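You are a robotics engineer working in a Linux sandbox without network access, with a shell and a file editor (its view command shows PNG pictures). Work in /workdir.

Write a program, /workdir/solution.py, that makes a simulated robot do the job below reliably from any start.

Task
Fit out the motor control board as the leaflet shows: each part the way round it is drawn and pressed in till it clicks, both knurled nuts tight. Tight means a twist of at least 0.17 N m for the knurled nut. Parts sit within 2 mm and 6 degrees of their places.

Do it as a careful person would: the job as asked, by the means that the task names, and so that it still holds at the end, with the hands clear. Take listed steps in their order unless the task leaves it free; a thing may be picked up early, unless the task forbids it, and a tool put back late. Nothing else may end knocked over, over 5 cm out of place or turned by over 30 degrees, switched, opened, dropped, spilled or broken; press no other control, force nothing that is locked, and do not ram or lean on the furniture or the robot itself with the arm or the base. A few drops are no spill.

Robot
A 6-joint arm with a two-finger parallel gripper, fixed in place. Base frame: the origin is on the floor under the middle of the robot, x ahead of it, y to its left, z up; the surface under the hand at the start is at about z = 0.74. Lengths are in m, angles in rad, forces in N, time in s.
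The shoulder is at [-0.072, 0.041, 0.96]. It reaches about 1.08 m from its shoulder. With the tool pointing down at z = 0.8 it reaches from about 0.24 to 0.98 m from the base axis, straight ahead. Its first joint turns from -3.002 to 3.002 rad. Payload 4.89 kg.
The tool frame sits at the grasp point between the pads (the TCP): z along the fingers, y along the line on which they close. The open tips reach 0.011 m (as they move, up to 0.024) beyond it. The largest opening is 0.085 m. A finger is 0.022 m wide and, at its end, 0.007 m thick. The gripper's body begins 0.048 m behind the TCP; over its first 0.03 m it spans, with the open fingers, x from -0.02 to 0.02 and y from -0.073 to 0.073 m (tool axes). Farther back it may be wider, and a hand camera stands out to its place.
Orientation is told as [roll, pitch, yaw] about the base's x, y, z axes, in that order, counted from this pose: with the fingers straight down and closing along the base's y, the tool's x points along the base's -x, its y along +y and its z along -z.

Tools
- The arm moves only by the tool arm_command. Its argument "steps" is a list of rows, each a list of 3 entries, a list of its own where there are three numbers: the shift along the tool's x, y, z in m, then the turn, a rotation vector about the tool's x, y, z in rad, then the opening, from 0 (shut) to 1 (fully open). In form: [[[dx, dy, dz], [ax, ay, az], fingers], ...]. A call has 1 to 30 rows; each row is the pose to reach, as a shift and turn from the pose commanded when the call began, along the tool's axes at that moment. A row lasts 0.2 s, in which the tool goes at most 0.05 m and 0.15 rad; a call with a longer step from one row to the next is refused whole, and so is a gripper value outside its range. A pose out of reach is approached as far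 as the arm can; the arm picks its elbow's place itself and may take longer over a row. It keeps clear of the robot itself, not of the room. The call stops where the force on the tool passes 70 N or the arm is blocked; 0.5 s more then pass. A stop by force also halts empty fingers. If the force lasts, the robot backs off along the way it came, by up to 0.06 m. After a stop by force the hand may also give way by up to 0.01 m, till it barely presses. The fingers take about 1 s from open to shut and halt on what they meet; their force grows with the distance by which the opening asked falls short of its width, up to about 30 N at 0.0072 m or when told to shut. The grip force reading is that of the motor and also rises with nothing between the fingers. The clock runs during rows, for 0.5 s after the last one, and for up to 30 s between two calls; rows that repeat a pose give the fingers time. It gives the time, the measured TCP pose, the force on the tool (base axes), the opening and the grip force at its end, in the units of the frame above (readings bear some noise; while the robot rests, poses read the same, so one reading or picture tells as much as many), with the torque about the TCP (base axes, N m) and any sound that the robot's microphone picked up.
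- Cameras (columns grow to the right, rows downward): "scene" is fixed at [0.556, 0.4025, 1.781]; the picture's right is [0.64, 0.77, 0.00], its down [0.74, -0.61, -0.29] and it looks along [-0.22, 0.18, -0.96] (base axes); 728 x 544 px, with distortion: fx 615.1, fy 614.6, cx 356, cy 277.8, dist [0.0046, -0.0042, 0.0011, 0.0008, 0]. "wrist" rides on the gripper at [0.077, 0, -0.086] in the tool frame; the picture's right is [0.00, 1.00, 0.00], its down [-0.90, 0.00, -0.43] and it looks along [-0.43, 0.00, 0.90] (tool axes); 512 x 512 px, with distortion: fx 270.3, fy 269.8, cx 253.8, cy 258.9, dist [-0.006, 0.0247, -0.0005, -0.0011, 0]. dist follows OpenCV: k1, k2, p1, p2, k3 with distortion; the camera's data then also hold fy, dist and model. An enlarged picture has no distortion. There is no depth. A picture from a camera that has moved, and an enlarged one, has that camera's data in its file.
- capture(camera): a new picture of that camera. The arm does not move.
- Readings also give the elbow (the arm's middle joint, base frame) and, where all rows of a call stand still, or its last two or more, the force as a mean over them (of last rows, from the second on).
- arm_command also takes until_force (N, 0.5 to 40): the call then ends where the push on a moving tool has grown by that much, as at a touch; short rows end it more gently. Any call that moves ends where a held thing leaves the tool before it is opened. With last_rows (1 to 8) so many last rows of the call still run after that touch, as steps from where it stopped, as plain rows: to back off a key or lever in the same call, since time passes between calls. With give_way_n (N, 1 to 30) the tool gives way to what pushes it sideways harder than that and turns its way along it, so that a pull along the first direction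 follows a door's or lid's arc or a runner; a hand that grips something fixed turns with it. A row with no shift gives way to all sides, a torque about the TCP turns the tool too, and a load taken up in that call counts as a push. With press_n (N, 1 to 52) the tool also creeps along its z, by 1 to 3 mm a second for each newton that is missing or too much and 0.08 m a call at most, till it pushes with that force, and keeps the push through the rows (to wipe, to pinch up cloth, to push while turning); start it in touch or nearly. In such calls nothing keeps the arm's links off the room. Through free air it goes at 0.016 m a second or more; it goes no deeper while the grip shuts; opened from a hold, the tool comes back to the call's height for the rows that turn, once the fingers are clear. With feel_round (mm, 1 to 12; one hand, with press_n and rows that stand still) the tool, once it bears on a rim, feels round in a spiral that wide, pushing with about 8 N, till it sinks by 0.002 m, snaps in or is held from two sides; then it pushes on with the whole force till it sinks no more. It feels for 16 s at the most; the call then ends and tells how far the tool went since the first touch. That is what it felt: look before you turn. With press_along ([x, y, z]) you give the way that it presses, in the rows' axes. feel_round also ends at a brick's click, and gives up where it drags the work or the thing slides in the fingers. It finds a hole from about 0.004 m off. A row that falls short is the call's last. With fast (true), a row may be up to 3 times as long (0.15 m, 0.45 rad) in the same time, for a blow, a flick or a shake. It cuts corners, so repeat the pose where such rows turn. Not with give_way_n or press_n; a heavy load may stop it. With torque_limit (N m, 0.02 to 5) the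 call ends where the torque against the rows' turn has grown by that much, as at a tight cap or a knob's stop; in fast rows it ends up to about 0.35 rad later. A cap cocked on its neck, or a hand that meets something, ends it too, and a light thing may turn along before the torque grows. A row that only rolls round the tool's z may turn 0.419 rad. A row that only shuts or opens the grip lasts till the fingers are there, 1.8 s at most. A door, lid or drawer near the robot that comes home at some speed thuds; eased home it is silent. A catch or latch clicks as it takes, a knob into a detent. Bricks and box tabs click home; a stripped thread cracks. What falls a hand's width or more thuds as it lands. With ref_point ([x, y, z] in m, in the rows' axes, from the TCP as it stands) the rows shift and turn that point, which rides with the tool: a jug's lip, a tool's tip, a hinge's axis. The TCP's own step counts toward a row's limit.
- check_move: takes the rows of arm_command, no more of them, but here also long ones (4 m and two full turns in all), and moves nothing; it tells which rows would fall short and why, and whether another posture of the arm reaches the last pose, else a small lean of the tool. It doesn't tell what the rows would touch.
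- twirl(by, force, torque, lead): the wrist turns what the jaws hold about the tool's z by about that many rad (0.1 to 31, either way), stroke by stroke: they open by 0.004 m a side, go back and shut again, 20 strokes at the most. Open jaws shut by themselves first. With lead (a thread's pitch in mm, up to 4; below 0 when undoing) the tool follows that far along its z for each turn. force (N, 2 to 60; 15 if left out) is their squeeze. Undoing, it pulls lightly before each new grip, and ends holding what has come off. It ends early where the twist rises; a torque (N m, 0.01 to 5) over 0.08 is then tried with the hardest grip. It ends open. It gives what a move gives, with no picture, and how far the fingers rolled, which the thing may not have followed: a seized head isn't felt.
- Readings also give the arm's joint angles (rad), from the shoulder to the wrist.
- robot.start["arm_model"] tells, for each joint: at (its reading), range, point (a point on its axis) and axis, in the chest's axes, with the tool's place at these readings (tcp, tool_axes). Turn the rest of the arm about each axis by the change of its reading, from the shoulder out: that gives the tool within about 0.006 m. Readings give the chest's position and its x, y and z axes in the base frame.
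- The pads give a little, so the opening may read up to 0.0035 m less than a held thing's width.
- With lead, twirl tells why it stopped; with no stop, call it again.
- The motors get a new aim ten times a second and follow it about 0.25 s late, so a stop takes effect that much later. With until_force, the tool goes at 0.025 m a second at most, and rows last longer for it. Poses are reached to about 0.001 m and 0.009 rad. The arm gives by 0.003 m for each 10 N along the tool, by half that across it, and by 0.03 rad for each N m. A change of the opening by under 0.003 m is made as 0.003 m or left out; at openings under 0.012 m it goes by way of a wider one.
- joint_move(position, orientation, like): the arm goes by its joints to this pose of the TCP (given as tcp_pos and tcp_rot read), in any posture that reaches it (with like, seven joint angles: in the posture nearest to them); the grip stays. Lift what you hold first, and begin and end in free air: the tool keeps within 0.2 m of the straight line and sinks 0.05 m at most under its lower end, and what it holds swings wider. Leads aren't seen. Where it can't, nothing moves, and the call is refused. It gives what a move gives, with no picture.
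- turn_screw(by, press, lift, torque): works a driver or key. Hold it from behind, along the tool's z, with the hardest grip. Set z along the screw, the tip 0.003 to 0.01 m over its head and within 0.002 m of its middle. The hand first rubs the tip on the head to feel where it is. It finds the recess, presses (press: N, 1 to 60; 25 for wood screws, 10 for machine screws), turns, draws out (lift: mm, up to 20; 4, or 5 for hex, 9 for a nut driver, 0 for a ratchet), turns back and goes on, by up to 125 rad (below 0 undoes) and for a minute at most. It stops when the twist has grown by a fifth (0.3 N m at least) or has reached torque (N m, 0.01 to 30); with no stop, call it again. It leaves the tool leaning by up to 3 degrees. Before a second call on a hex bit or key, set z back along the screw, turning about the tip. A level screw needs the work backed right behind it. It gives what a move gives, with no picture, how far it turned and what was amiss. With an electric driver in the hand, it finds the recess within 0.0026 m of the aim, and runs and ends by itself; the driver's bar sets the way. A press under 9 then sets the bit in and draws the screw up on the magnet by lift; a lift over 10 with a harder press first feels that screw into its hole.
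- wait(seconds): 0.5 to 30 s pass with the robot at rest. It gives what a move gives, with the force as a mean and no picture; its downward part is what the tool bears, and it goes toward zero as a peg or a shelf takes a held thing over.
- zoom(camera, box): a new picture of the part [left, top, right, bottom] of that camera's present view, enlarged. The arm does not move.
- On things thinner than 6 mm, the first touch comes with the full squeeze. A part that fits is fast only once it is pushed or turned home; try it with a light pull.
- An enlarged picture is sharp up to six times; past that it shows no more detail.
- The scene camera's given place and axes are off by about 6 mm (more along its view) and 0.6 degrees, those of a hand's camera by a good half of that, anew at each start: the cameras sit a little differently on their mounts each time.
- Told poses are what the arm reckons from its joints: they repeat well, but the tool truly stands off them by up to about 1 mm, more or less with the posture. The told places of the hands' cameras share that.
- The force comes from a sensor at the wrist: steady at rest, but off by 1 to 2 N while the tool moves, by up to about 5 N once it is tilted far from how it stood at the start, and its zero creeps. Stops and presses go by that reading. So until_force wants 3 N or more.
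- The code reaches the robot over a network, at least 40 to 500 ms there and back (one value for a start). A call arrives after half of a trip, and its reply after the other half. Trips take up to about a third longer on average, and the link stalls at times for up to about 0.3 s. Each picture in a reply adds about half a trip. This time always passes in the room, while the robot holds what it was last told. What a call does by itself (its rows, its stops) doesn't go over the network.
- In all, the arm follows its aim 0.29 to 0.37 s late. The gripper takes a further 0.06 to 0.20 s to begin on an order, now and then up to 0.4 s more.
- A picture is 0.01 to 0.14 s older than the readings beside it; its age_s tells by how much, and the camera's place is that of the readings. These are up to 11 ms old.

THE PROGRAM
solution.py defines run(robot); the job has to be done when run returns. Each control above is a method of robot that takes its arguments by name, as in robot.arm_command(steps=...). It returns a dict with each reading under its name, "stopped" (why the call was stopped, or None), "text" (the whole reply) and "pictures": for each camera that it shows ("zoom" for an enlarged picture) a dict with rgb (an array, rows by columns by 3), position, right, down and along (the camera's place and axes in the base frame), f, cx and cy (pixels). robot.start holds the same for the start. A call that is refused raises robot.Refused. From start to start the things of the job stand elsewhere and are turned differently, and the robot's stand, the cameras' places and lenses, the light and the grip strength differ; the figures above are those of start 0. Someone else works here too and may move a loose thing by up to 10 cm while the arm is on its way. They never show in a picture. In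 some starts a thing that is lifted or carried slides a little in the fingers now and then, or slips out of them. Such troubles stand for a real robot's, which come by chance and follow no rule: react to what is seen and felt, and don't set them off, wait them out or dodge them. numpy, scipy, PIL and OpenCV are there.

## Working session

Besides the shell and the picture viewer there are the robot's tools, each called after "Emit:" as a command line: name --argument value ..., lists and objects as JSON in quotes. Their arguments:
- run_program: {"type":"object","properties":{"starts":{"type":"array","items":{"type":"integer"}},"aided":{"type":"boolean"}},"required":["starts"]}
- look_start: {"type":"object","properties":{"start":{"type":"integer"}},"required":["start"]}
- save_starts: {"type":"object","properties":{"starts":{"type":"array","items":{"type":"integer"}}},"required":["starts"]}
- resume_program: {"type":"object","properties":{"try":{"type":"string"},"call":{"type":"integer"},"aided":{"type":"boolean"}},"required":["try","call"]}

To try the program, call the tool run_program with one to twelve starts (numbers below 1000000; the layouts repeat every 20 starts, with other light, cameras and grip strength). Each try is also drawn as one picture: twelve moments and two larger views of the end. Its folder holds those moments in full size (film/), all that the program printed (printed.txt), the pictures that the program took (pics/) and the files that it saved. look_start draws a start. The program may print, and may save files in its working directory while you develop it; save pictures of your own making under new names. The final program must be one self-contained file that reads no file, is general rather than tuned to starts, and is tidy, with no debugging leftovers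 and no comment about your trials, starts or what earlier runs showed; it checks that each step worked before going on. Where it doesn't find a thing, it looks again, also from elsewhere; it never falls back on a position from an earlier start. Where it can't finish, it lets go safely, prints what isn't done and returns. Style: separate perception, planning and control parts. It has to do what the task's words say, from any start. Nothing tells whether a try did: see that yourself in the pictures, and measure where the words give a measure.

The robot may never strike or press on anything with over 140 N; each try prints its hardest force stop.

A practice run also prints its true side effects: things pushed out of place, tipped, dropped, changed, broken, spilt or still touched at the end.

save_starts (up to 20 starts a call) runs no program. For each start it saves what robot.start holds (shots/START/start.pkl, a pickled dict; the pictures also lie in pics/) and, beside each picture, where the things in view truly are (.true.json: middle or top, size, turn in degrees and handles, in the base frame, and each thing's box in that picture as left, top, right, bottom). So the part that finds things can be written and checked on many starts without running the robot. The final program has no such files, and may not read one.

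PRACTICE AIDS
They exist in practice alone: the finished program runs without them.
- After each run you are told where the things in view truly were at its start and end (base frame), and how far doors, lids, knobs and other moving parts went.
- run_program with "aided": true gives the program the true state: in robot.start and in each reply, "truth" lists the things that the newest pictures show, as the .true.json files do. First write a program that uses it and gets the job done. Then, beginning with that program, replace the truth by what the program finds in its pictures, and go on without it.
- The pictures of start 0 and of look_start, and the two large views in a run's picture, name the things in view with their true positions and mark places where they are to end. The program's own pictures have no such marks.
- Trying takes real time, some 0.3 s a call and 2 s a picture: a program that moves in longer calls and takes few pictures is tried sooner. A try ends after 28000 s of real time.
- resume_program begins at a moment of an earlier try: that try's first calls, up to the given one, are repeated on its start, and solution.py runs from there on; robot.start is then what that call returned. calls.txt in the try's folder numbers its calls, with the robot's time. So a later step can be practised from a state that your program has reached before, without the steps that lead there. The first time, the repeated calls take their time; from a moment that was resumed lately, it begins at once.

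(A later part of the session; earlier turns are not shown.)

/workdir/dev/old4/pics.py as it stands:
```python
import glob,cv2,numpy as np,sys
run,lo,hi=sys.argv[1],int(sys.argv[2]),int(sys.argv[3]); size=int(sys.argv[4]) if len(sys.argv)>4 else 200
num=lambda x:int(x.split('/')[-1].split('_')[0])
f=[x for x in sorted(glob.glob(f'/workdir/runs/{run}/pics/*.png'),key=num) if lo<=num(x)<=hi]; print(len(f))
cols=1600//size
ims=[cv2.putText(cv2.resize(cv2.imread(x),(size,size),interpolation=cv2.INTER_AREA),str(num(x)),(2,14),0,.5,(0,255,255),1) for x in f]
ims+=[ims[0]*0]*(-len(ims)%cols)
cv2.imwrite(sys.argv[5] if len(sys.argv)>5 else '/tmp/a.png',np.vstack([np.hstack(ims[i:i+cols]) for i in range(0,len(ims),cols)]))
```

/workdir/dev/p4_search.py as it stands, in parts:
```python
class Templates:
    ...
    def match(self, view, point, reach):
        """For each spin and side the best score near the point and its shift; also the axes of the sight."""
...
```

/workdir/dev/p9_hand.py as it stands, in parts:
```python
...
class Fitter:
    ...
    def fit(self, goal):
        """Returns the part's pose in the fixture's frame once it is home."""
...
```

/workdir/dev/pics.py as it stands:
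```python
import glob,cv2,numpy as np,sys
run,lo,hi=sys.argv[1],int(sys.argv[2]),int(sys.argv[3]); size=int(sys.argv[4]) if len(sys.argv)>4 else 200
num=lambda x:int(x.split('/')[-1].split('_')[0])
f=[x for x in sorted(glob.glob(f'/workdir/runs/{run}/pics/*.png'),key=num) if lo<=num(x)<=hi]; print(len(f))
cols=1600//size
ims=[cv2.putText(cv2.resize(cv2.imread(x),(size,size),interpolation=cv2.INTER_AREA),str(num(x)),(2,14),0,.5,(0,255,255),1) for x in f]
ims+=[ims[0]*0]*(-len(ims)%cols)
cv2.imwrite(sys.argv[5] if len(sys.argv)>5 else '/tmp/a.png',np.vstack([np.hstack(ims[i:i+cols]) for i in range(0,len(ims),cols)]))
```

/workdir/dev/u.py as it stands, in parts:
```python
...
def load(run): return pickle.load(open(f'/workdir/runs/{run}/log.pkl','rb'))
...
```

View /tmp/a.png

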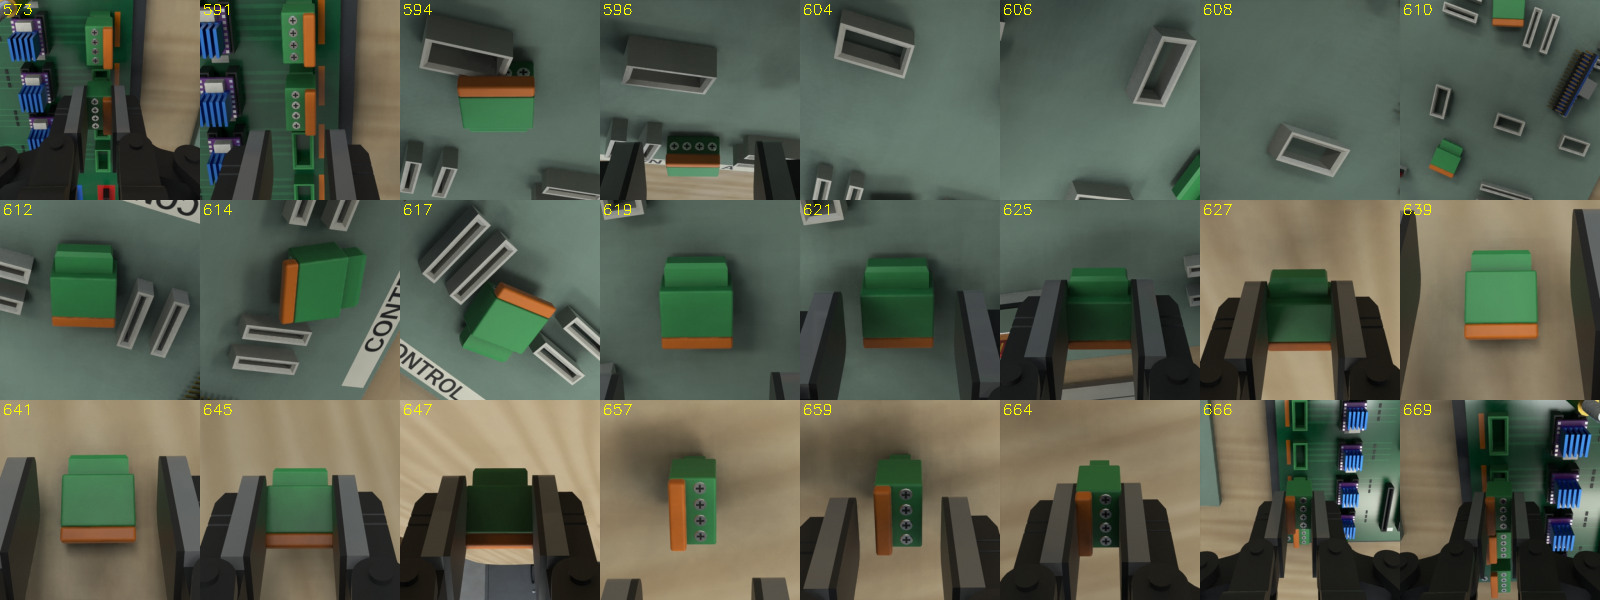

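```bash
cd /workdir/dev && python3 - <<'EOF'
import glob,json,numpy as np,os
calls=[l.split() for l in open('/workdir/runs/031_start115/calls.txt')]
f=sorted([x for x in glob.glob('/workdir/runs/031_start115/pics/*.json') if 'zoom' in x],key=lambda x:int(os.path.basename(x).split('_')[0]))
zz=[c for c in calls if c[3]=='zoom']
for x,c in zip(f,zz):
    if 1300<float(c[1])<1440:
        j=json.load(open(x)); print(os.path.basename(x)[:4],c[0],c[1],np.round(j['position'],3),np.round(j['along'],2))
EOF
awk '$2>1320 && $2<1420' ../runs/031_start115/calls.txt | awk '{printf "%s:%s:%s ", $1,$2,substr($4,1,1)}'; python3 pics.py 031_start115 685 745 200; grep -n "def plan_way" -B2 -A62 p5_space.py; grep -n "^def line" -A14 p*.py
```

```text
686_ 630 1321.6 [0.69  0.402 0.92 ] [-0.28 -0.34 -0.9 ]
689_ 633 1326.5 [0.553 0.572 0.874] [-0.41 -0.72 -0.56]
691_ 635 1331.2 [0.552 0.571 0.83 ] [-0.4  -0.72 -0.57]
695_ 639 1338.8 [0.552 0.571 0.86 ] [-0.4  -0.72 -0.57]
699_ 643 1350.0 [0.438 0.206 0.99 ] [ 0.24  0.36 -0.9 ]
701_ 645 1352.0 [0.437 0.2   1.07 ] [ 0.24  0.36 -0.9 ]
704_ 647 1354.7 [0.492 0.323 1.05 ] [-0.09 -0.14 -0.99]
706_ 649 1356.5 [0.498 0.332 1.047] [-0.09 -0.13 -0.99]
708_ 651 1359.5 [0.378 0.125 1.048] [ 0.37  0.54 -0.76]
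710_ 653 1362.5 [0.578 0.282 1.17 ] [ 0.24  0.35 -0.9 ]
712_ 655 1365.7 [0.885 0.051 1.17 ] [-0.03  0.43 -0.9 ]
714_ 657 1370.5 [0.556 0.637 1.171] [-0.31  0.3  -0.9 ]
716_ 659 1373.2 [0.421 0.494 1.169] [-0.31  0.3  -0.9 ]
718_ 661 1376.5 [0.74  0.502 1.168] [-0.09  0.1  -0.99]
720_ 663 1380.4 [0.778 0.015 1.17 ] [-0.1   0.09 -0.99]
722_ 665 1382.9 [0.947 0.002 1.169] [-0.09  0.09 -0.99]
724_ 667 1385.8 [0.938 0.27  1.169] [-0.11  0.06 -0.99]
726_ 669 1389.5 [0.531 0.228 1.171] [-0.12  0.05 -0.99]
728_ 671 1393.6 [0.609 0.326 0.914] [-0.12  0.06 -0.99]
730_ 673 1396.2 [0.786 0.295 0.916] [-0.59  0.27 -0.76]
733_ 676 1406.3 [0.721 0.462 0.916] [-0.37 -0.54 -0.76]
735_ 678 1409.4 [0.81  0.448 0.885] [-0.47 -0.68 -0.56]
737_ 680 1413.4 [0.635 0.477 0.885] [ 0.36 -0.75 -0.56]
739_ 682 1416.8 [0.659 0.458 0.916] [ 0.35 -0.74 -0.57]
741_ 684 1421.2 [0.815 0.373 0.914] [-0.53 -0.38 -0.76]
743_ 686 1424.2 [0.729 0.269 0.915] [-0.07 -0.11 -0.99]
746_ 688 1430.9 [0.584 0.318 0.885] [ 0.82 -0.07 -0.56]
748_ 690 1435.5 [0.733 0.505 0.886] [ 0.08 -0.82 -0.57]
750_ 692 1439.9 [0.74  0.43  1.169] [ 0.04 -0.43 -0.9 ]
629:1321.4:a 630:1321.6:z 631:1323.8:a 632:1326.3:a 633:1326.5:z 634:1331.0:a 635:1331.2:z 636:1333.8:a 637:1335.7:a 638:1338.6:a 639:1338.8:z 640:1345.4:a 641:1348.1:a 642:1349.8:a 643:1350.0:z 644:1351.8:a 645:1352.0:z 646:1354.5:a 647:1354.7:z 648:1356.3:a 649:1356.5:z 650:1359.3:a 651:1359.5:z 652:1362.3:a 653:1362.5:z 654:1365.5:a 655:1365.7:z 656:1370.4:a 657:1370.5:z 658:1373.0:a 659:1373.2:z 660:1376.3:a 661:1376.5:z 662:1380.2:a 663:1380.4:z 664:1382.7:a 665:1382.9:z 666:1385.6:a 667:1385.8:z 668:1389.3:a 669:1389.5:z 670:1393.4:a 671:1393.6:z 672:1396.0:a 673:1396.2:z 674:1403.2:a 675:1406.1:a 676:1406.3:z 677:1409.2:a 678:1409.4:z 679:1413.2:a 680:1413.4:z 681:1416.6:a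 682:1416.8:z 26
218-
219-
220:def plan_way(space, A, B, hand, margin=12 * MM):
221-    """A list of poses, one for each row, that leads from A to B without touching anything.
222-
223-    Near the two ends it need not keep more room than they have.
224-    """
225-    def room(poses):
226-        return space.room(poses, hand, margin, 30)
227-
228-    ends = room([A, B]) - 1 * MM
229-    for vias in detours(A, B, space.floor):
230-        stops = [A] + vias + [B]
231-        if np.any(room(stops) < min(ends.min(), 0)):
232-            continue
233-        legs = [leg(a, b) for a, b in zip(stops, stops[1:]) if not np.allclose(a, b)] or [[B] * 3]
234-        poses = np.concatenate(legs)
235-        away = [np.linalg.norm((poses - T)[:, :3, 3] * [1, 1, 0.15], axis=1)
236-                + 0.1 * np.linalg.norm((poses - T)[:, :3, :3], axis=(1, 2)) for T in (A, B)]
237-        needed = np.minimum(ends[0] + 0.1 * away[0], ends[1] + 0.1 * away[1]).clip(None, margin - 1 * MM)
238-        jumps = np.abs(np.diff(arm_posture(poses)[0], axis=0)) > 0.5
239-        if not jumps.any() and all(np.all(room(poses[k::4]) >= needed[k::4]) for k in range(min(4, len(poses)))):
240-            return [T for poses in legs for T in poses[2::3] + poses[-1:]]
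241-    return None
242-
243-
244-def plan_look(space, mount, tool, point, distance, taken, leans, frame, hand):
245-    """A tool pose from which the hand camera sees a point, from another side than the views taken.
246-
247-    leans are the wanted angles of the sight from the vertical; frame is how far the point may lie from the
248-    middle of the part of the picture that the fingers leave free.
249-    """
250-    sights = np.array([rot(EZ * a) @ rot(EY * lean * DEG) @ -EZ
251-                       for lean in {*leans, 5, 20, 47} for a in np.arange(0, 360, 90 if lean < 10 else 20) * DEG])
252-    turns = np.array([rot(EZ * a) @ rot(EY * -pitch * DEG) @ DOWN
253-                      for a in swing_and_spin(tool)[1] + np.arange(0, 360, 20) * DEG
254-                      for pitch in (-35, -18, 0, 15, 30, 45)])
255-    lean = np.arccos(-sights[:, 2])
256-    cost = 2 * np.abs(lean[:, None] - np.array(leans) * DEG).min(1)
257-    for eye in taken:
258-        cost += 3 * np.maximum(55 * DEG - np.arccos(np.clip(sights @ unit(point - eye), -1, 1)), 0)
259-    cost += 3 * space.boxes.cut(point + 4 * MM * EZ, point - distance * sights)
260-    seen = np.einsum("si,tij->stj", sights, turns @ mount[:3, :3])
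261-    x, y = seen[..., 0] / seen[..., 2], seen[..., 1] / seen[..., 2]
262-    y = y + 0.3
263-    framed = (np.abs(x) < np.where(y < 0.3, frame, 0.1)) & (np.abs(y) < np.minimum(frame, 0.36))
264-    s, t = np.nonzero((seen[..., 2] > 0) & framed)
265-    turned = np.arccos(np.clip((np.sum(turns * tool[:3, :3], (1, 2)) - 1) / 2, -1, 1))
266-    cost = cost[s] + 0.25 * turned[t] + 0.3 * np.hypot(x, y)[s, t]
267-    for farther in (1, 1.2, 1.5):
268-        tools = np.tile(np.eye(4), (len(s), 1, 1))
269-        tools[:, :3, :3] = turns[t]
270-        tools[:, :3, 3] = point - farther * distance * sights[s] - turns[t] @ mount[:3, 3]
271-        order = np.argsort(cost + np.linalg.norm(tools[:, :3, 3] - tool[:3, 3], axis=1))
272-        for part in np.array_split(order, len(order) // 60 + 1):
273-            free = space.room(tools[part], hand, 20 * MM) > 18 * MM
274-            if free.any():
275-                return tools[part[free.argmax()]]
276-    return None
277-
278-
279-@cache
280-def hand_shape(gap):
281-    """The fingers and the front of the gripper, as what they hide from the hand camera."""
282-    boxes, solids = finger_boxes(gap)[[1, 2, 4, 5]] + palm_boxes(gap)[[1, 4]], []
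p5_space.py:178:def line(A, B, step=0.04, turn=0.12):
p5_space.py-179-    """Poses on the straight way from A to B, without A."""
p5_space.py-180-    spin = rotvec(B[:3, :3] @ A[:3, :3].T)
p5_space.py-181-    n = int(np.ceil(max(distance_between(A, B) / step, np.linalg.norm(spin) / turn, 0.5)))
p5_space.py-182-    return [pose(rot(spin * s) @ A[:3, :3], A[:3, 3] + s * (B - A)[:3, 3]) for s in np.arange(1, n + 1) / n]
p5_space.py-183-
p5_space.py-184-
p5_space.py-185-def leg(A, B):
p5_space.py-186-    """Poses from A to B that spin the hand the way round that its last joint allows."""
p5_space.py-187-    (lean_a, spin_a), (lean_b, spin_b) = swing_and_spin(A), swing_and_spin(B)
p5_space.py-188-    joints = arm_posture(np.array([A, B]))[0]
p5_space.py-189-    wanted = np.diff(joints[:, 0] - joints[:, 5])[0]
p5_space.py-190-    spin = wanted + (spin_b - spin_a - wanted + np.pi) % (2 * np.pi) - np.pi
p5_space.py-191-    turn = abs(spin) + np.linalg.norm(lean_b - lean_a)
p5_space.py-192-    n = 3 * int(np.ceil(max(distance_between(A, B) / 0.045, turn / 0.14, 0.5)))
```

View /tmp/a.png

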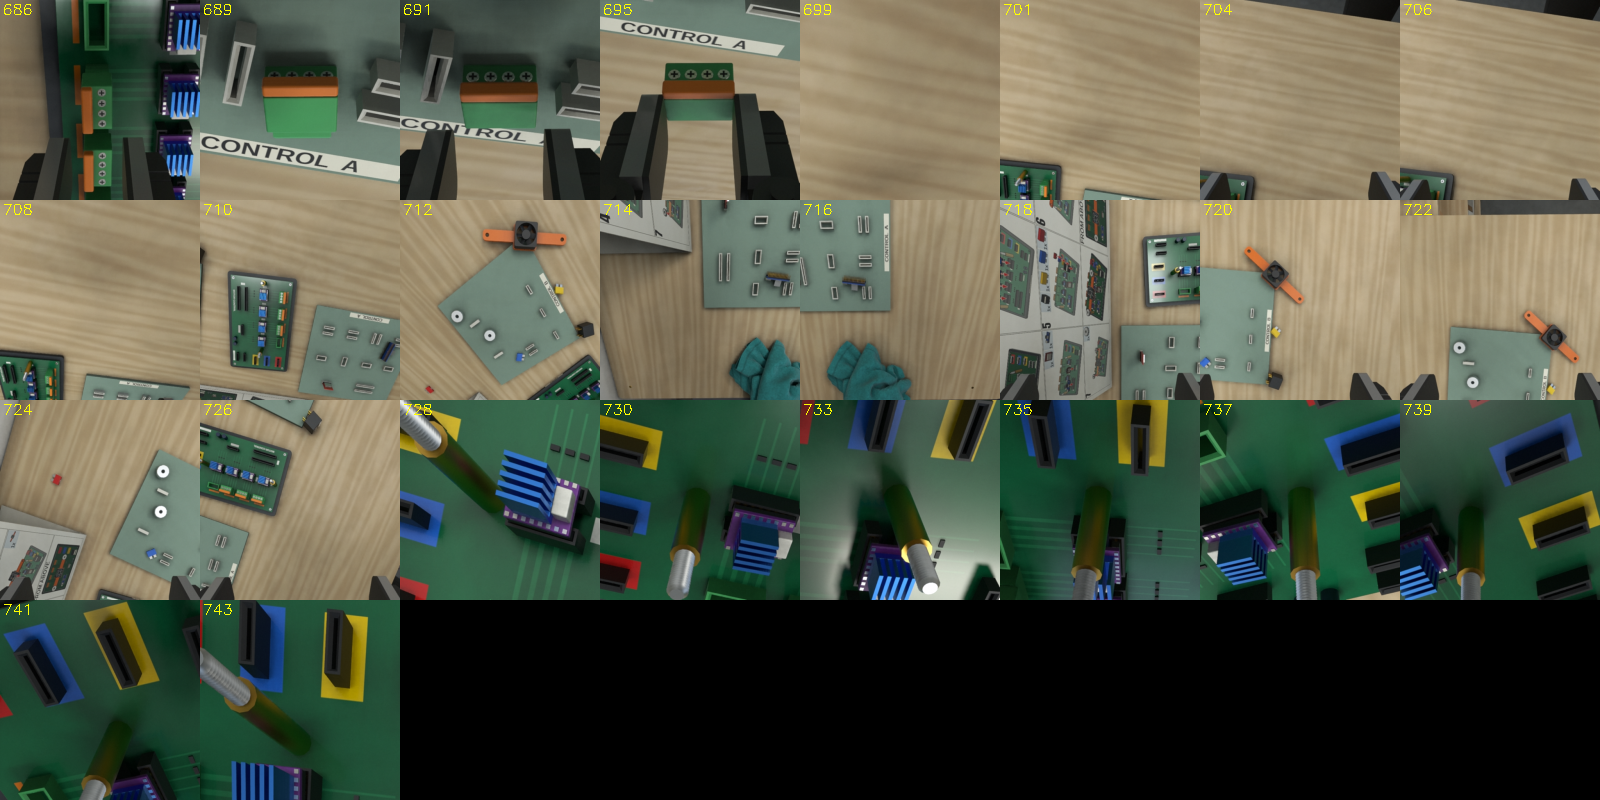

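```bash
cd /workdir/dev && sed -n 1,218p p5_space.py
```

```text
# ======================================================================================
# Planning: the arm's reach, what is in its way, and how to take and turn a part.
# ======================================================================================

SHOULDER_POINT = np.array([0.06, 0.0, 0.96])
UPPER_ARM, FOREARM, SIDE_OFFSET, WRIST_OFFSET, HAND_LENGTH = 0.425, 0.392, 0.134, 0.1, 0.242
JOINT_LOW = np.array([-2.9, -1.6, -0.2, -1.1, 0.3, -3.0])
JOINT_HIGH = np.array([2.9, 1.9, 2.8, 4.7, 2.85, 3.0])
FULL_GAP = 0.0852
MOUNT = pose(rot(EY * -0.4453) @ rot(EZ * np.pi / 2), (0.077, 0, -0.087))


def arm_posture(tools):
    """For each tool pose: the joint angles, boxes round wrist and forearm, and how far the arm is from its limits."""
    x, y, z = tools[:, :3, :3].transpose(2, 0, 1)
    wrist = tools[:, :3, 3] - HAND_LENGTH * z
    w = wrist - SHOULDER_POINT
    radius = np.maximum(np.hypot(w[:, 0], w[:, 1]), 0.15)
    pan = np.arctan2(w[:, 1], w[:, 0]) - np.arcsin(SIDE_OFFSET / radius)
    out = np.c_[np.cos(pan), np.sin(pan), 0 * pan]
    side = np.cross(EZ, out)
    pitch = np.arctan2(-np.sum(z * out, 1), -z[:, 2])
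    link = out * np.cos(pitch)[:, None] - EZ * np.sin(pitch)[:, None]
    u = np.sqrt(radius ** 2 - SIDE_OFFSET ** 2) - WRIST_OFFSET * np.cos(pitch)
    v = w[:, 2] + WRIST_OFFSET * np.sin(pitch)
    bend = np.arccos(np.clip((u * u + v * v - UPPER_ARM ** 2 - FOREARM ** 2) / (2 * UPPER_ARM * FOREARM), -1, 1))
    lift = np.arctan2(u, v) - np.arctan2(FOREARM * np.sin(bend), UPPER_ARM + FOREARM * np.cos(bend))
    joints = np.c_[pan, lift, bend, lift + bend - pitch, np.arccos(np.clip(np.sum(z * side, 1), -1, 1)),
                   np.arctan2(np.sum(link * y, 1), -np.sum(link * x, 1))]

    fore = out * np.sin(lift + bend)[:, None] + EZ * np.cos(lift + bend)[:, None]
    knuckle = wrist - WRIST_OFFSET * link
    boxes = Boxes(np.stack([wrist - 0.05 * link, knuckle - 0.09 * side, knuckle - 0.127 * side - 0.2 * fore], 1),
                  np.stack([np.stack([a, b, np.cross(a, b)], -1)
                            for a, b in ((link, z), (side, link), (fore, side))], 1),
                  np.array([[0.115, 0.052, 0.052], [0.105, 0.052, 0.052], [0.2, 0.055, 0.055]]))
    camera = tools[:, None, :3, 3] + 0.08 * x[:, None] - 0.102 * z[:, None]
    limits = [boxes.distance(camera)[:, 1:].min(1) - 0.02, radius - 0.25, u - 0.2,
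              UPPER_ARM + FOREARM - 4 * MM - np.hypot(u, v),
              0.1 * np.minimum(joints - JOINT_LOW, JOINT_HIGH - joints).min(1)]
    return joints, boxes, np.min(limits, 0)


class Boxes:
    """Oriented boxes: centres (..., n, 3), axes (..., n, 3, 3) and half sizes (n, 3)."""

    def __init__(self, centre, axes, half):
        self.centre, self.axes, self.half = centre, axes, half

    @staticmethod
    def of(bounds, grow=0.0):
        bounds = np.asarray(bounds, float).reshape(-1, 2, 3)
        return Boxes(bounds.mean(1), np.tile(np.eye(3), (len(bounds), 1, 1)), np.ptp(bounds, axis=1) / 2 + grow)

    def __add__(self, other):
        return Boxes(np.concatenate([self.centre, other.centre], -2), np.concatenate([self.axes, other.axes], -3),
                     np.concatenate([self.half, other.half]))

    def __getitem__(self, which):
        return Boxes(self.centre[..., which, :], self.axes[..., which, :, :], self.half[which])

    def at(self, T):
        R = T[..., None, :3, :3]
        return Boxes((R @ self.centre[..., None])[..., 0] + T[..., None, :3, 3], R @ self.axes, self.half)

    def extent(self):
        return (np.abs(self.axes) @ self.half[..., None])[..., 0]

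    def lowest(self):
        return (self.centre - self.extent())[..., 2].min(-1)

    def distance(self, point):
        local = ((point - self.centre)[..., None, :] @ self.axes)[..., 0, :]
        return np.linalg.norm(np.maximum(np.abs(local) - self.half, 0), axis=-1)

    def cut(self, start, ends):
        """Whether the line from start to each of the ends passes through a box."""
        origin = ((start - self.centre)[:, None] @ self.axes)[:, 0]
        step = np.einsum("ki,nij->knj", ends - start, self.axes) + 1e-12
        a, b = (-self.half - origin) / step, (self.half - origin) / step
        return np.any(np.minimum(a, b).max(-1).clip(0) < np.maximum(a, b).min(-1).clip(None, 1), -1)

    def clearance(self, fixed, most):
        """For each of k placings of these boxes the gap to the fixed boxes, up to the most of interest."""
        gap = np.full(len(self.centre), float(most))
        reach = self.extent() + most
        low, high = (self.centre - reach).min((0, 1)), (self.centre + reach).max((0, 1))
        extent = fixed.extent()
        near = np.all((fixed.centre + extent > low) & (fixed.centre - extent < high), 1)
        fixed, extent = fixed[near], extent[near]
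        close = True
        for axis in range(3):
            apart = np.abs(self.centre[..., axis, None] - fixed.centre[:, axis])
            close = close & (apart < reach[..., axis, None] + extent[:, axis])
        k, i, j = np.nonzero(close)
        A = self.axes[k, i].transpose(0, 2, 1)
        R, t = A @ fixed.axes[j], A @ (fixed.centre[j] - self.centre[k, i])[..., None]
        S, a, b = np.abs(R), self.half[i][:, :, None], fixed.half[j][:, None, :]
        p, q = [1, 2, 0], [2, 0, 1]
        crossed = (np.abs(t[:, q] * R[:, p] - t[:, p] * R[:, q]) - a[:, p] * S[:, q] - a[:, q] * S[:, p]
                   - b[..., p] * S[..., q] - b[..., q] * S[..., p] - 1e-6) / np.sqrt(np.maximum(1 - R * R, 1e-6))
        faces = np.maximum(np.abs(t[..., 0]) - a[..., 0] - (S * b).sum(2),
                           np.abs((t * R).sum(1)) - b[:, 0] - (S * a).sum(1))
        np.minimum.at(gap, k, np.maximum(faces.max(1), np.where(S < 0.9999, crossed, -1).max((1, 2))))
        return gap


def finger_boxes(gap, narrowest=None):
    """The pads and their backs over a stroke from gap to narrowest, in the tool's frame."""
    inner = gap if narrowest is None else narrowest
    g, tip = gap / MM / 2, finger_tip(np.clip(0.0114, inner, gap)) / MM
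    boxes = Boxes.of([])
    for s in (-1, 1):
        boxes += Boxes.of(np.array([[-11, s * inner / MM / 2, tip - 39], [11, s * (g + 8), tip],
                                    [-7.5, s * g, tip - 40], [7.5, s * (g + 14), tip - 6]]) * MM)
        boxes += Boxes(np.array([[0, s * (g + 16.2), tip - 28]]) * MM, rot(EX * s * 0.378)[None],
                       np.array([[7.5, 6, 21]]) * MM)
    return boxes


def mouth_box(gap):
    """The room between the pads."""
    return Boxes.of([[-11 * MM, -gap / 2, finger_tip(gap) - 39 * MM], [11 * MM, gap / 2, finger_tip(gap)]])


def palm_boxes(gap):
    """The links, the gripper's body and the camera, with some room to spare."""
    g, tip = gap / MM / 2, finger_tip(gap) / MM
    wide = max(g + 32, 63)
    return Boxes.of(np.array([
        [-15, -g - 32, tip - 61], [15, g + 32, tip - 37], [-22, -wide, -102], [22, wide, tip - 58],
        [-41, -45, -190], [41, 45, -94], [-46, -46, -295], [46, 46, -150], [-41, -45, -100], [41, 45, -80],
        [-59, -21, -125], [-30, 21, -80], [30, -17, -124], [101, 17, -80]]) * MM)


def hand_boxes(gap, narrowest=None):
    return finger_boxes(gap, narrowest) + palm_boxes(gap)


def leaflet_boxes():
    """The tent with the stand behind it, and the wall beyond."""
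    slope = rot(EX * -np.arctan2(138, 265))
    face = Boxes.of(np.array([[-210, 0, -120], [210, 150, 300]]) * MM).at(pose(slope))
    return face + Boxes.of(np.array([[-210, 138, 0], [210, WALL, 265],
                                     [-1500, WALL, 0], [1500, WALL + 500, 1000]]) * MM)


class Space:
    """What the arm has to keep clear of."""

    def __init__(self, world, without=(), headroom=0.0):
        self.floor = world.table + headroom
        self.boxes = sum((thing.boxes() for thing in world.things(*without)), world.clutter)

    def room(self, tools, hand, most=10 * MM, strain=3):
        """The gap round hand and arm at each tool pose; negative where they collide or cannot reach.

        Being near the arm's limits counts as a gap of strain times the distance from them.
        """
        tools = np.reshape(tools, (-1, 4, 4))
        _, arm, slack = arm_posture(tools)
        gap = np.minimum(strain * (slack + 2 * MM) - 6 * MM, most)
        reached = np.flatnonzero(gap > -0.01)
        for part in np.array_split(reached, len(reached) // 100 + 1) if len(reached) else ():
            boxes = hand.at(tools[part]) + Boxes(arm.centre[part], arm.axes[part], arm.half)
            gap[part] = np.min([gap[part], boxes.lowest() - self.floor, boxes.clearance(self.boxes, most)], 0)
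        return gap


def swing_and_spin(T):
    """A tool's orientation as a lean (rotation vector) after a spin about the vertical."""
    swing = turn_onto(-EZ, T[:3, 2])
    return rotvec(swing), yaw_of(swing.T @ T[:3, :3] @ DOWN)


def line(A, B, step=0.04, turn=0.12):
    """Poses on the straight way from A to B, without A."""
    spin = rotvec(B[:3, :3] @ A[:3, :3].T)
    n = int(np.ceil(max(distance_between(A, B) / step, np.linalg.norm(spin) / turn, 0.5)))
    return [pose(rot(spin * s) @ A[:3, :3], A[:3, 3] + s * (B - A)[:3, 3]) for s in np.arange(1, n + 1) / n]


def leg(A, B):
    """Poses from A to B that spin the hand the way round that its last joint allows."""
    (lean_a, spin_a), (lean_b, spin_b) = swing_and_spin(A), swing_and_spin(B)
    joints = arm_posture(np.array([A, B]))[0]
    wanted = np.diff(joints[:, 0] - joints[:, 5])[0]
    spin = wanted + (spin_b - spin_a - wanted + np.pi) % (2 * np.pi) - np.pi
    turn = abs(spin) + np.linalg.norm(lean_b - lean_a)
    n = 3 * int(np.ceil(max(distance_between(A, B) / 0.045, turn / 0.14, 0.5)))
    return [pose(rot(lean_a + s * (lean_b - lean_a)) @ rot(EZ * (spin_a + s * spin)) @ DOWN,
                 A[:3, 3] + s * (B - A)[:3, 3]) for s in np.arange(1, n + 1) / n]


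def detours(A, B, floor):
    """Lists of poses to pass on the way from A to B, the simplest first."""
    def raised(T, height, inward=0.0, upright=False):
        p = T[:3, 3] - inward * unit((T[:3, 3] - SHOULDER_POINT) * [1, 1, 0])
        R = rot(EZ * swing_and_spin(T)[1]) @ DOWN if upright else T[:3, :3]
        return pose(R, [p[0], p[1], max(p[2], floor + height)])

    yield []
    for inward, height in itertools.product((0, 0.06, 0.15), (0.08, 0.12, 0.17, 0.25)):
        a, b = raised(A, height, inward), raised(B, height, inward)
        yield from ([a], [b], [a, b], [raised(A, 0.1), a, b, raised(B, 0.1)])
    for inward, height in itertools.product((0.1, 0.2, 0.3), (0.14, 0.25)):
        a, b = raised(A, height, inward, True), raised(B, height, inward, True)
        middle = raised(shifted(A, (B - A)[:3, 3] / 2), height, inward, True)
        yield from ([middle], [a, b], [raised(A, 0.1), a, b, raised(B, 0.1)],
                    [raised(A, height, inward), a, middle, b, raised(B, height, inward)])
    random = np.random.default_rng(0)
    for _ in range(150):
        a, b = (shifted(raised(T, 0.12, 0.08), random.uniform(-1, 1, 3) * [0.12, 0.12, 0.05]) for T in (A, B))
        yield [raised(A, random.uniform(0.05, 0.1)), a, raised(a, 0.15, 0.1, True),
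               raised(b, 0.15, 0.1, True), b, raised(B, random.uniform(0.05, 0.1))]
```

```bash
cd /workdir/dev && cat > /tmp/t6.py <<'EOF'
import glob,re,numpy as np,os
for d in sorted(glob.glob('/workdir/runs/0[0-3]*')):
    if not os.path.exists(d+'/texts.txt') or not os.path.exists(d+'/notes.txt'): continue
    T=open(d+'/texts.txt').read().split('\n'); N=open(d+'/notes.txt').read().split('\n')
    for k,l in enumerate(T):
        if 'left the tool' not in l: continue
        c=int(l.split()[0]); m=re.search(r'tcp_pos: \[(.*?)\]',l); r=re.search(r'tcp_rot: \[(.*?)\]',l)
        p=np.array(m[1].split(','),float); rr=np.array(r[1].split(','),float)
        pm=re.search(r'tcp_pos: \[(.*?)\]',T[k-1]); p0=np.array(pm[1].split(','),float)
        t1=float(re.search(r'clock: ([\d.]+)',l)[1]); t0=float(re.search(r'clock: ([\d.]+)',T[k-1])[1])
        kind=None;found=None
        for n in N:
            mm=re.match(r'\[p\d+ c(\d+) ',n)
            if not mm: continue
            if int(mm[1])<=c and '====' in n: kind=' '.join(n.split('====')[1].split()[1:3])
            if int(mm[1])>c and 'inspect' in n and 'fit(' in n and kind and kind.split()[0] in n:
                found=np.array(re.search(r'fit\(.*?\[(.*?)\]',n)[1].split(),float)/1e3; break
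        lean=np.degrees(np.arccos(np.cos(rr[0])*np.cos(rr[1])))
        print(os.path.basename(d),kind,'h %.0f lean %.0f speed %.2f'%((p[2]-.74)*1e3,lean,np.linalg.norm((p-p0)[:2])/max(t1-t0-.8,.2)),'went',None if found is None else round(np.linalg.norm((found-p)[:2])*1e3))
EOF
python3 /tmp/t6.py; grep -h "left the tool" ../runs/030_start3/texts.txt | cut -c1-900 | head -2
```

```text
013_start16 driver plan h 53 lean 49 speed 0.08 went None
016_start7 blue fuse h 69 lean 36 speed 0.02 went 37
017_start10 motor driver h 86 lean 0 speed 0.06 went 26
017_start10 terminal block h 70 lean 1 speed 0.00 went 16
017_start10 terminal block h 70 lean 41 speed 0.07 went 35
017_start10 radio card h 89 lean 1 speed 0.00 went 3
020_start16 red fuse h 68 lean 46 speed 0.01 went 32
020_start16 red fuse h 78 lean 34 speed 0.02 went 54
020_start16 red fuse h 79 lean 20 speed 0.00 went 16
020_start16 red fuse h 82 lean 32 speed 0.05 went 119
021_start20 motor driver h 69 lean 0 speed 0.00 went 11
021_start20 terminal block h 114 lean 1 speed 0.05 went 128
021_start20 blue fuse h 74 lean 2 speed 0.03 went 102
021_start20 red fuse h 101 lean 2 speed 0.02 went 155
021_start22 knurled nut h 128 lean 4 speed 0.00 went 189
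021_start25 motor driver h 40 lean 49 speed 0.00 went 28
021_start25 terminal block h 99 lean 1 speed 0.07 went 70
021_start29 radio card h 115 lean 0 speed 0.06 went 62
021_start29 radio card h 35 lean 0 speed 0.00 went 51
021_start29 blue fuse h 73 lean 39 speed 0.02 went 31
021_start29 knurled nut h 121 lean 2 speed 0.00 went 188
021_start29 knurled nut h 83 lean 1 speed 0.03 went 29
021_start29 knurled nut h 119 lean 2 speed 0.00 went None
021_start31 red fuse h 151 lean 0 speed 0.07 went 70
021_start38 motor driver h 63 lean 60 speed 0.08 went 53
021_start38 yellow fuse h 72 lean 2 speed 0.06 went 33
021_start38 blue fuse h 85 lean 43 speed 0.03 went 56
021_start38 red fuse h 78 lean 1 speed 0.03 went 45
021_start38 red fuse h 46 lean 28 speed 0.00 went 43
022_start44 motor driver h 43 lean 49 speed 0.00 went 10
022_start44 terminal block h 80 lean 4 speed 0.05 went 17
022_start44 red fuse h 119 lean 26 speed 0.05 went 145
022_start46 blue fuse h 65 lean 0 speed 0.16 went 24
022_start49 motor driver h 108 lean 1 speed 0.07 went 37
022_start49 processor card h 119 lean 1 speed 0.14 went 82
022_start49 blue fuse h 96 lean 1 speed 0.02 went 14
022_start49 blue fuse h 78 lean 17 speed 0.02 went 44
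022_start50 blue fuse h 109 lean 1 speed 0.07 went 68
023_start49 blue fuse h 58 lean 1 speed 0.00 went 2
023_start49 red fuse h 169 lean 43 speed 0.10 went 64
023_start49 red fuse h 23 lean 1 speed 0.00 went 38
023_start63 terminal block h 68 lean 43 speed 0.02 went 47
023_start63 processor card h 90 lean 0 speed 0.02 went 13
023_start63 fan bridge h 76 lean 0 speed 0.00 went 1
024_start71 blue fuse h 50 lean 0 speed 0.00 went 15
024_start76 motor driver h 93 lean 0 speed 0.08 went 47
024_start84 motor driver h 119 lean 0 speed 0.10 went None
024_start95 yellow fuse h 86 lean 15 speed 0.09 went 74
030_start3 None h 133 lean 5 speed 0.04 went None
030_start9 None h 37 lean 46 speed 0.00 went None
194 arm_command {} rows 30 | clock: 461.2 / tcp_pos: [0.4827, 0.2081, 0.8726] / tcp_rot: [-0.084, -0.024, 0.201] / contact_force: [-0.6, -0.9, 0.2] / wrist_torque: [0.1, -0.08, -0.01] / finger_gap: 0.0 / grasp_force: 25.9 / joint angles: [0.213, 0.155, 0.0, 2.169, 2.347, 1.655, 0.012] / elbow: [0.1231, 0.021, 1.3801] / joints allow a turn about the tool's z of: [2.967, -2.967] / chest position: [0.0002, 0.0, 0.9599] / chest axes: [[1.0, 0.0, 0.0], [0.0, 1.0, 0.0], [0.0, 0.0, 1.0]] / heard: thud / stopped in row 10: the held thing left the tool; the commanded pose is now the measured one
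```

```bash
cd /workdir/dev && cat > endv.py <<'EOF'
# contact sheet of the last review pictures of each try
import sys,glob,cv2,numpy as np,os
run=sys.argv[1]; rows=[]
for d in sorted(glob.glob(f'/workdir/runs/{run}_*')):
    if len(sys.argv)>2 and d.split('start')[1] not in sys.argv[2:]: continue
    f=sorted(glob.glob(d+'/pics/*_zoom.png'),key=lambda x:int(os.path.basename(x).split('_')[0]))
    ims=[cv2.putText(cv2.resize(cv2.imread(x),(330,330),interpolation=cv2.INTER_AREA),d.split('start')[1],(2,16),0,.6,(0,255,255),2) for x in (f[-5],f[-2])]
    rows.append(np.hstack(ims))
rows+=[rows[0]*0]*(-len(rows)%3)
cv2.imwrite('/tmp/a.png',np.vstack([np.hstack(rows[i:i+3]) for i in range(0,len(rows),3)]))
EOF
python3 endv.py 031 110 111 112 113 114 116 117 118 119
```

```text
(no output)
```

View /tmp/a.png

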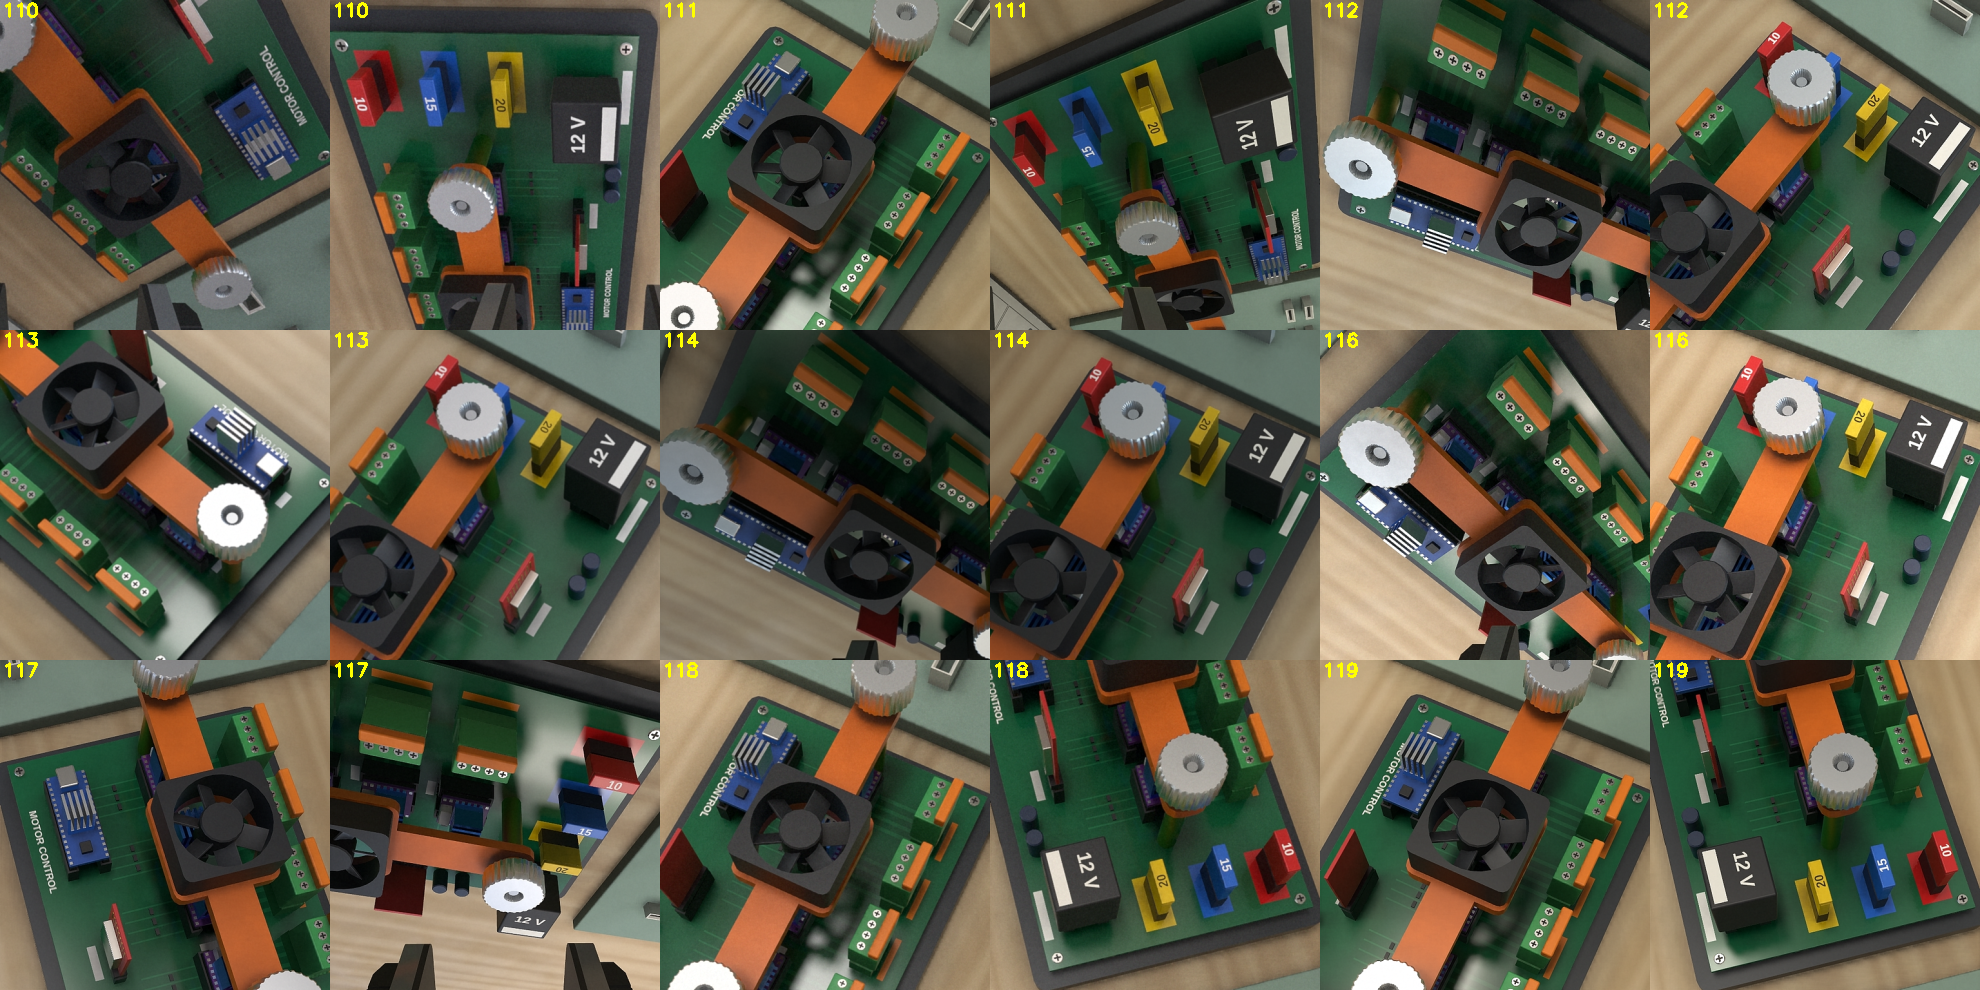

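```bash
cd /workdir; cmp solution.py dev/final_v2.py && echo same; wc solution.py; ls runs/031_start111; cat runs/031_start111/printed.txt | head -80
```

```text
same
  2709  17202 132221 solution.py
calls.txt
film
film.png
pics
printed.txt
solution.py
Trouble with the motor driver: the part does not sit in the jaws as it should.
Trouble with the terminal block: the fingers met something.
Trouble with the blue fuse: the fingers met something.
Trouble with the blue fuse: the fingers met something.
Trouble with the red fuse: the fingers met something.
Trouble with the red fuse: the fingers met something.
Trouble with the red fuse: the fingers met something.
Trouble with the red fuse: the fingers met something.
Trouble with the red fuse: the part does not lie as it did.
Trouble with the red fuse: the fingers met something.
Trouble with the red fuse: the fingers met something.
Trouble with the red fuse: the fingers met something.
Trouble with the red fuse: the fingers met something.
Trouble with the red fuse: the fingers met something.
Trouble with the red fuse: the fingers met something.
Trouble with the red fuse: the fingers met something.
Trouble with the red fuse: the fingers met something.
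Trouble with the red fuse: the fingers met something.
Trouble with the red fuse: the fingers met something.
Trouble with the red fuse: the fingers met something.
Trouble with the red fuse: the fingers met something.
Trouble with the red fuse: the fingers met something.
Trouble with the relay: the part does not lie as it did.
Trouble with the knurled nut: the part slipped from the fingers.
All parts are home and both nuts are tight.
```

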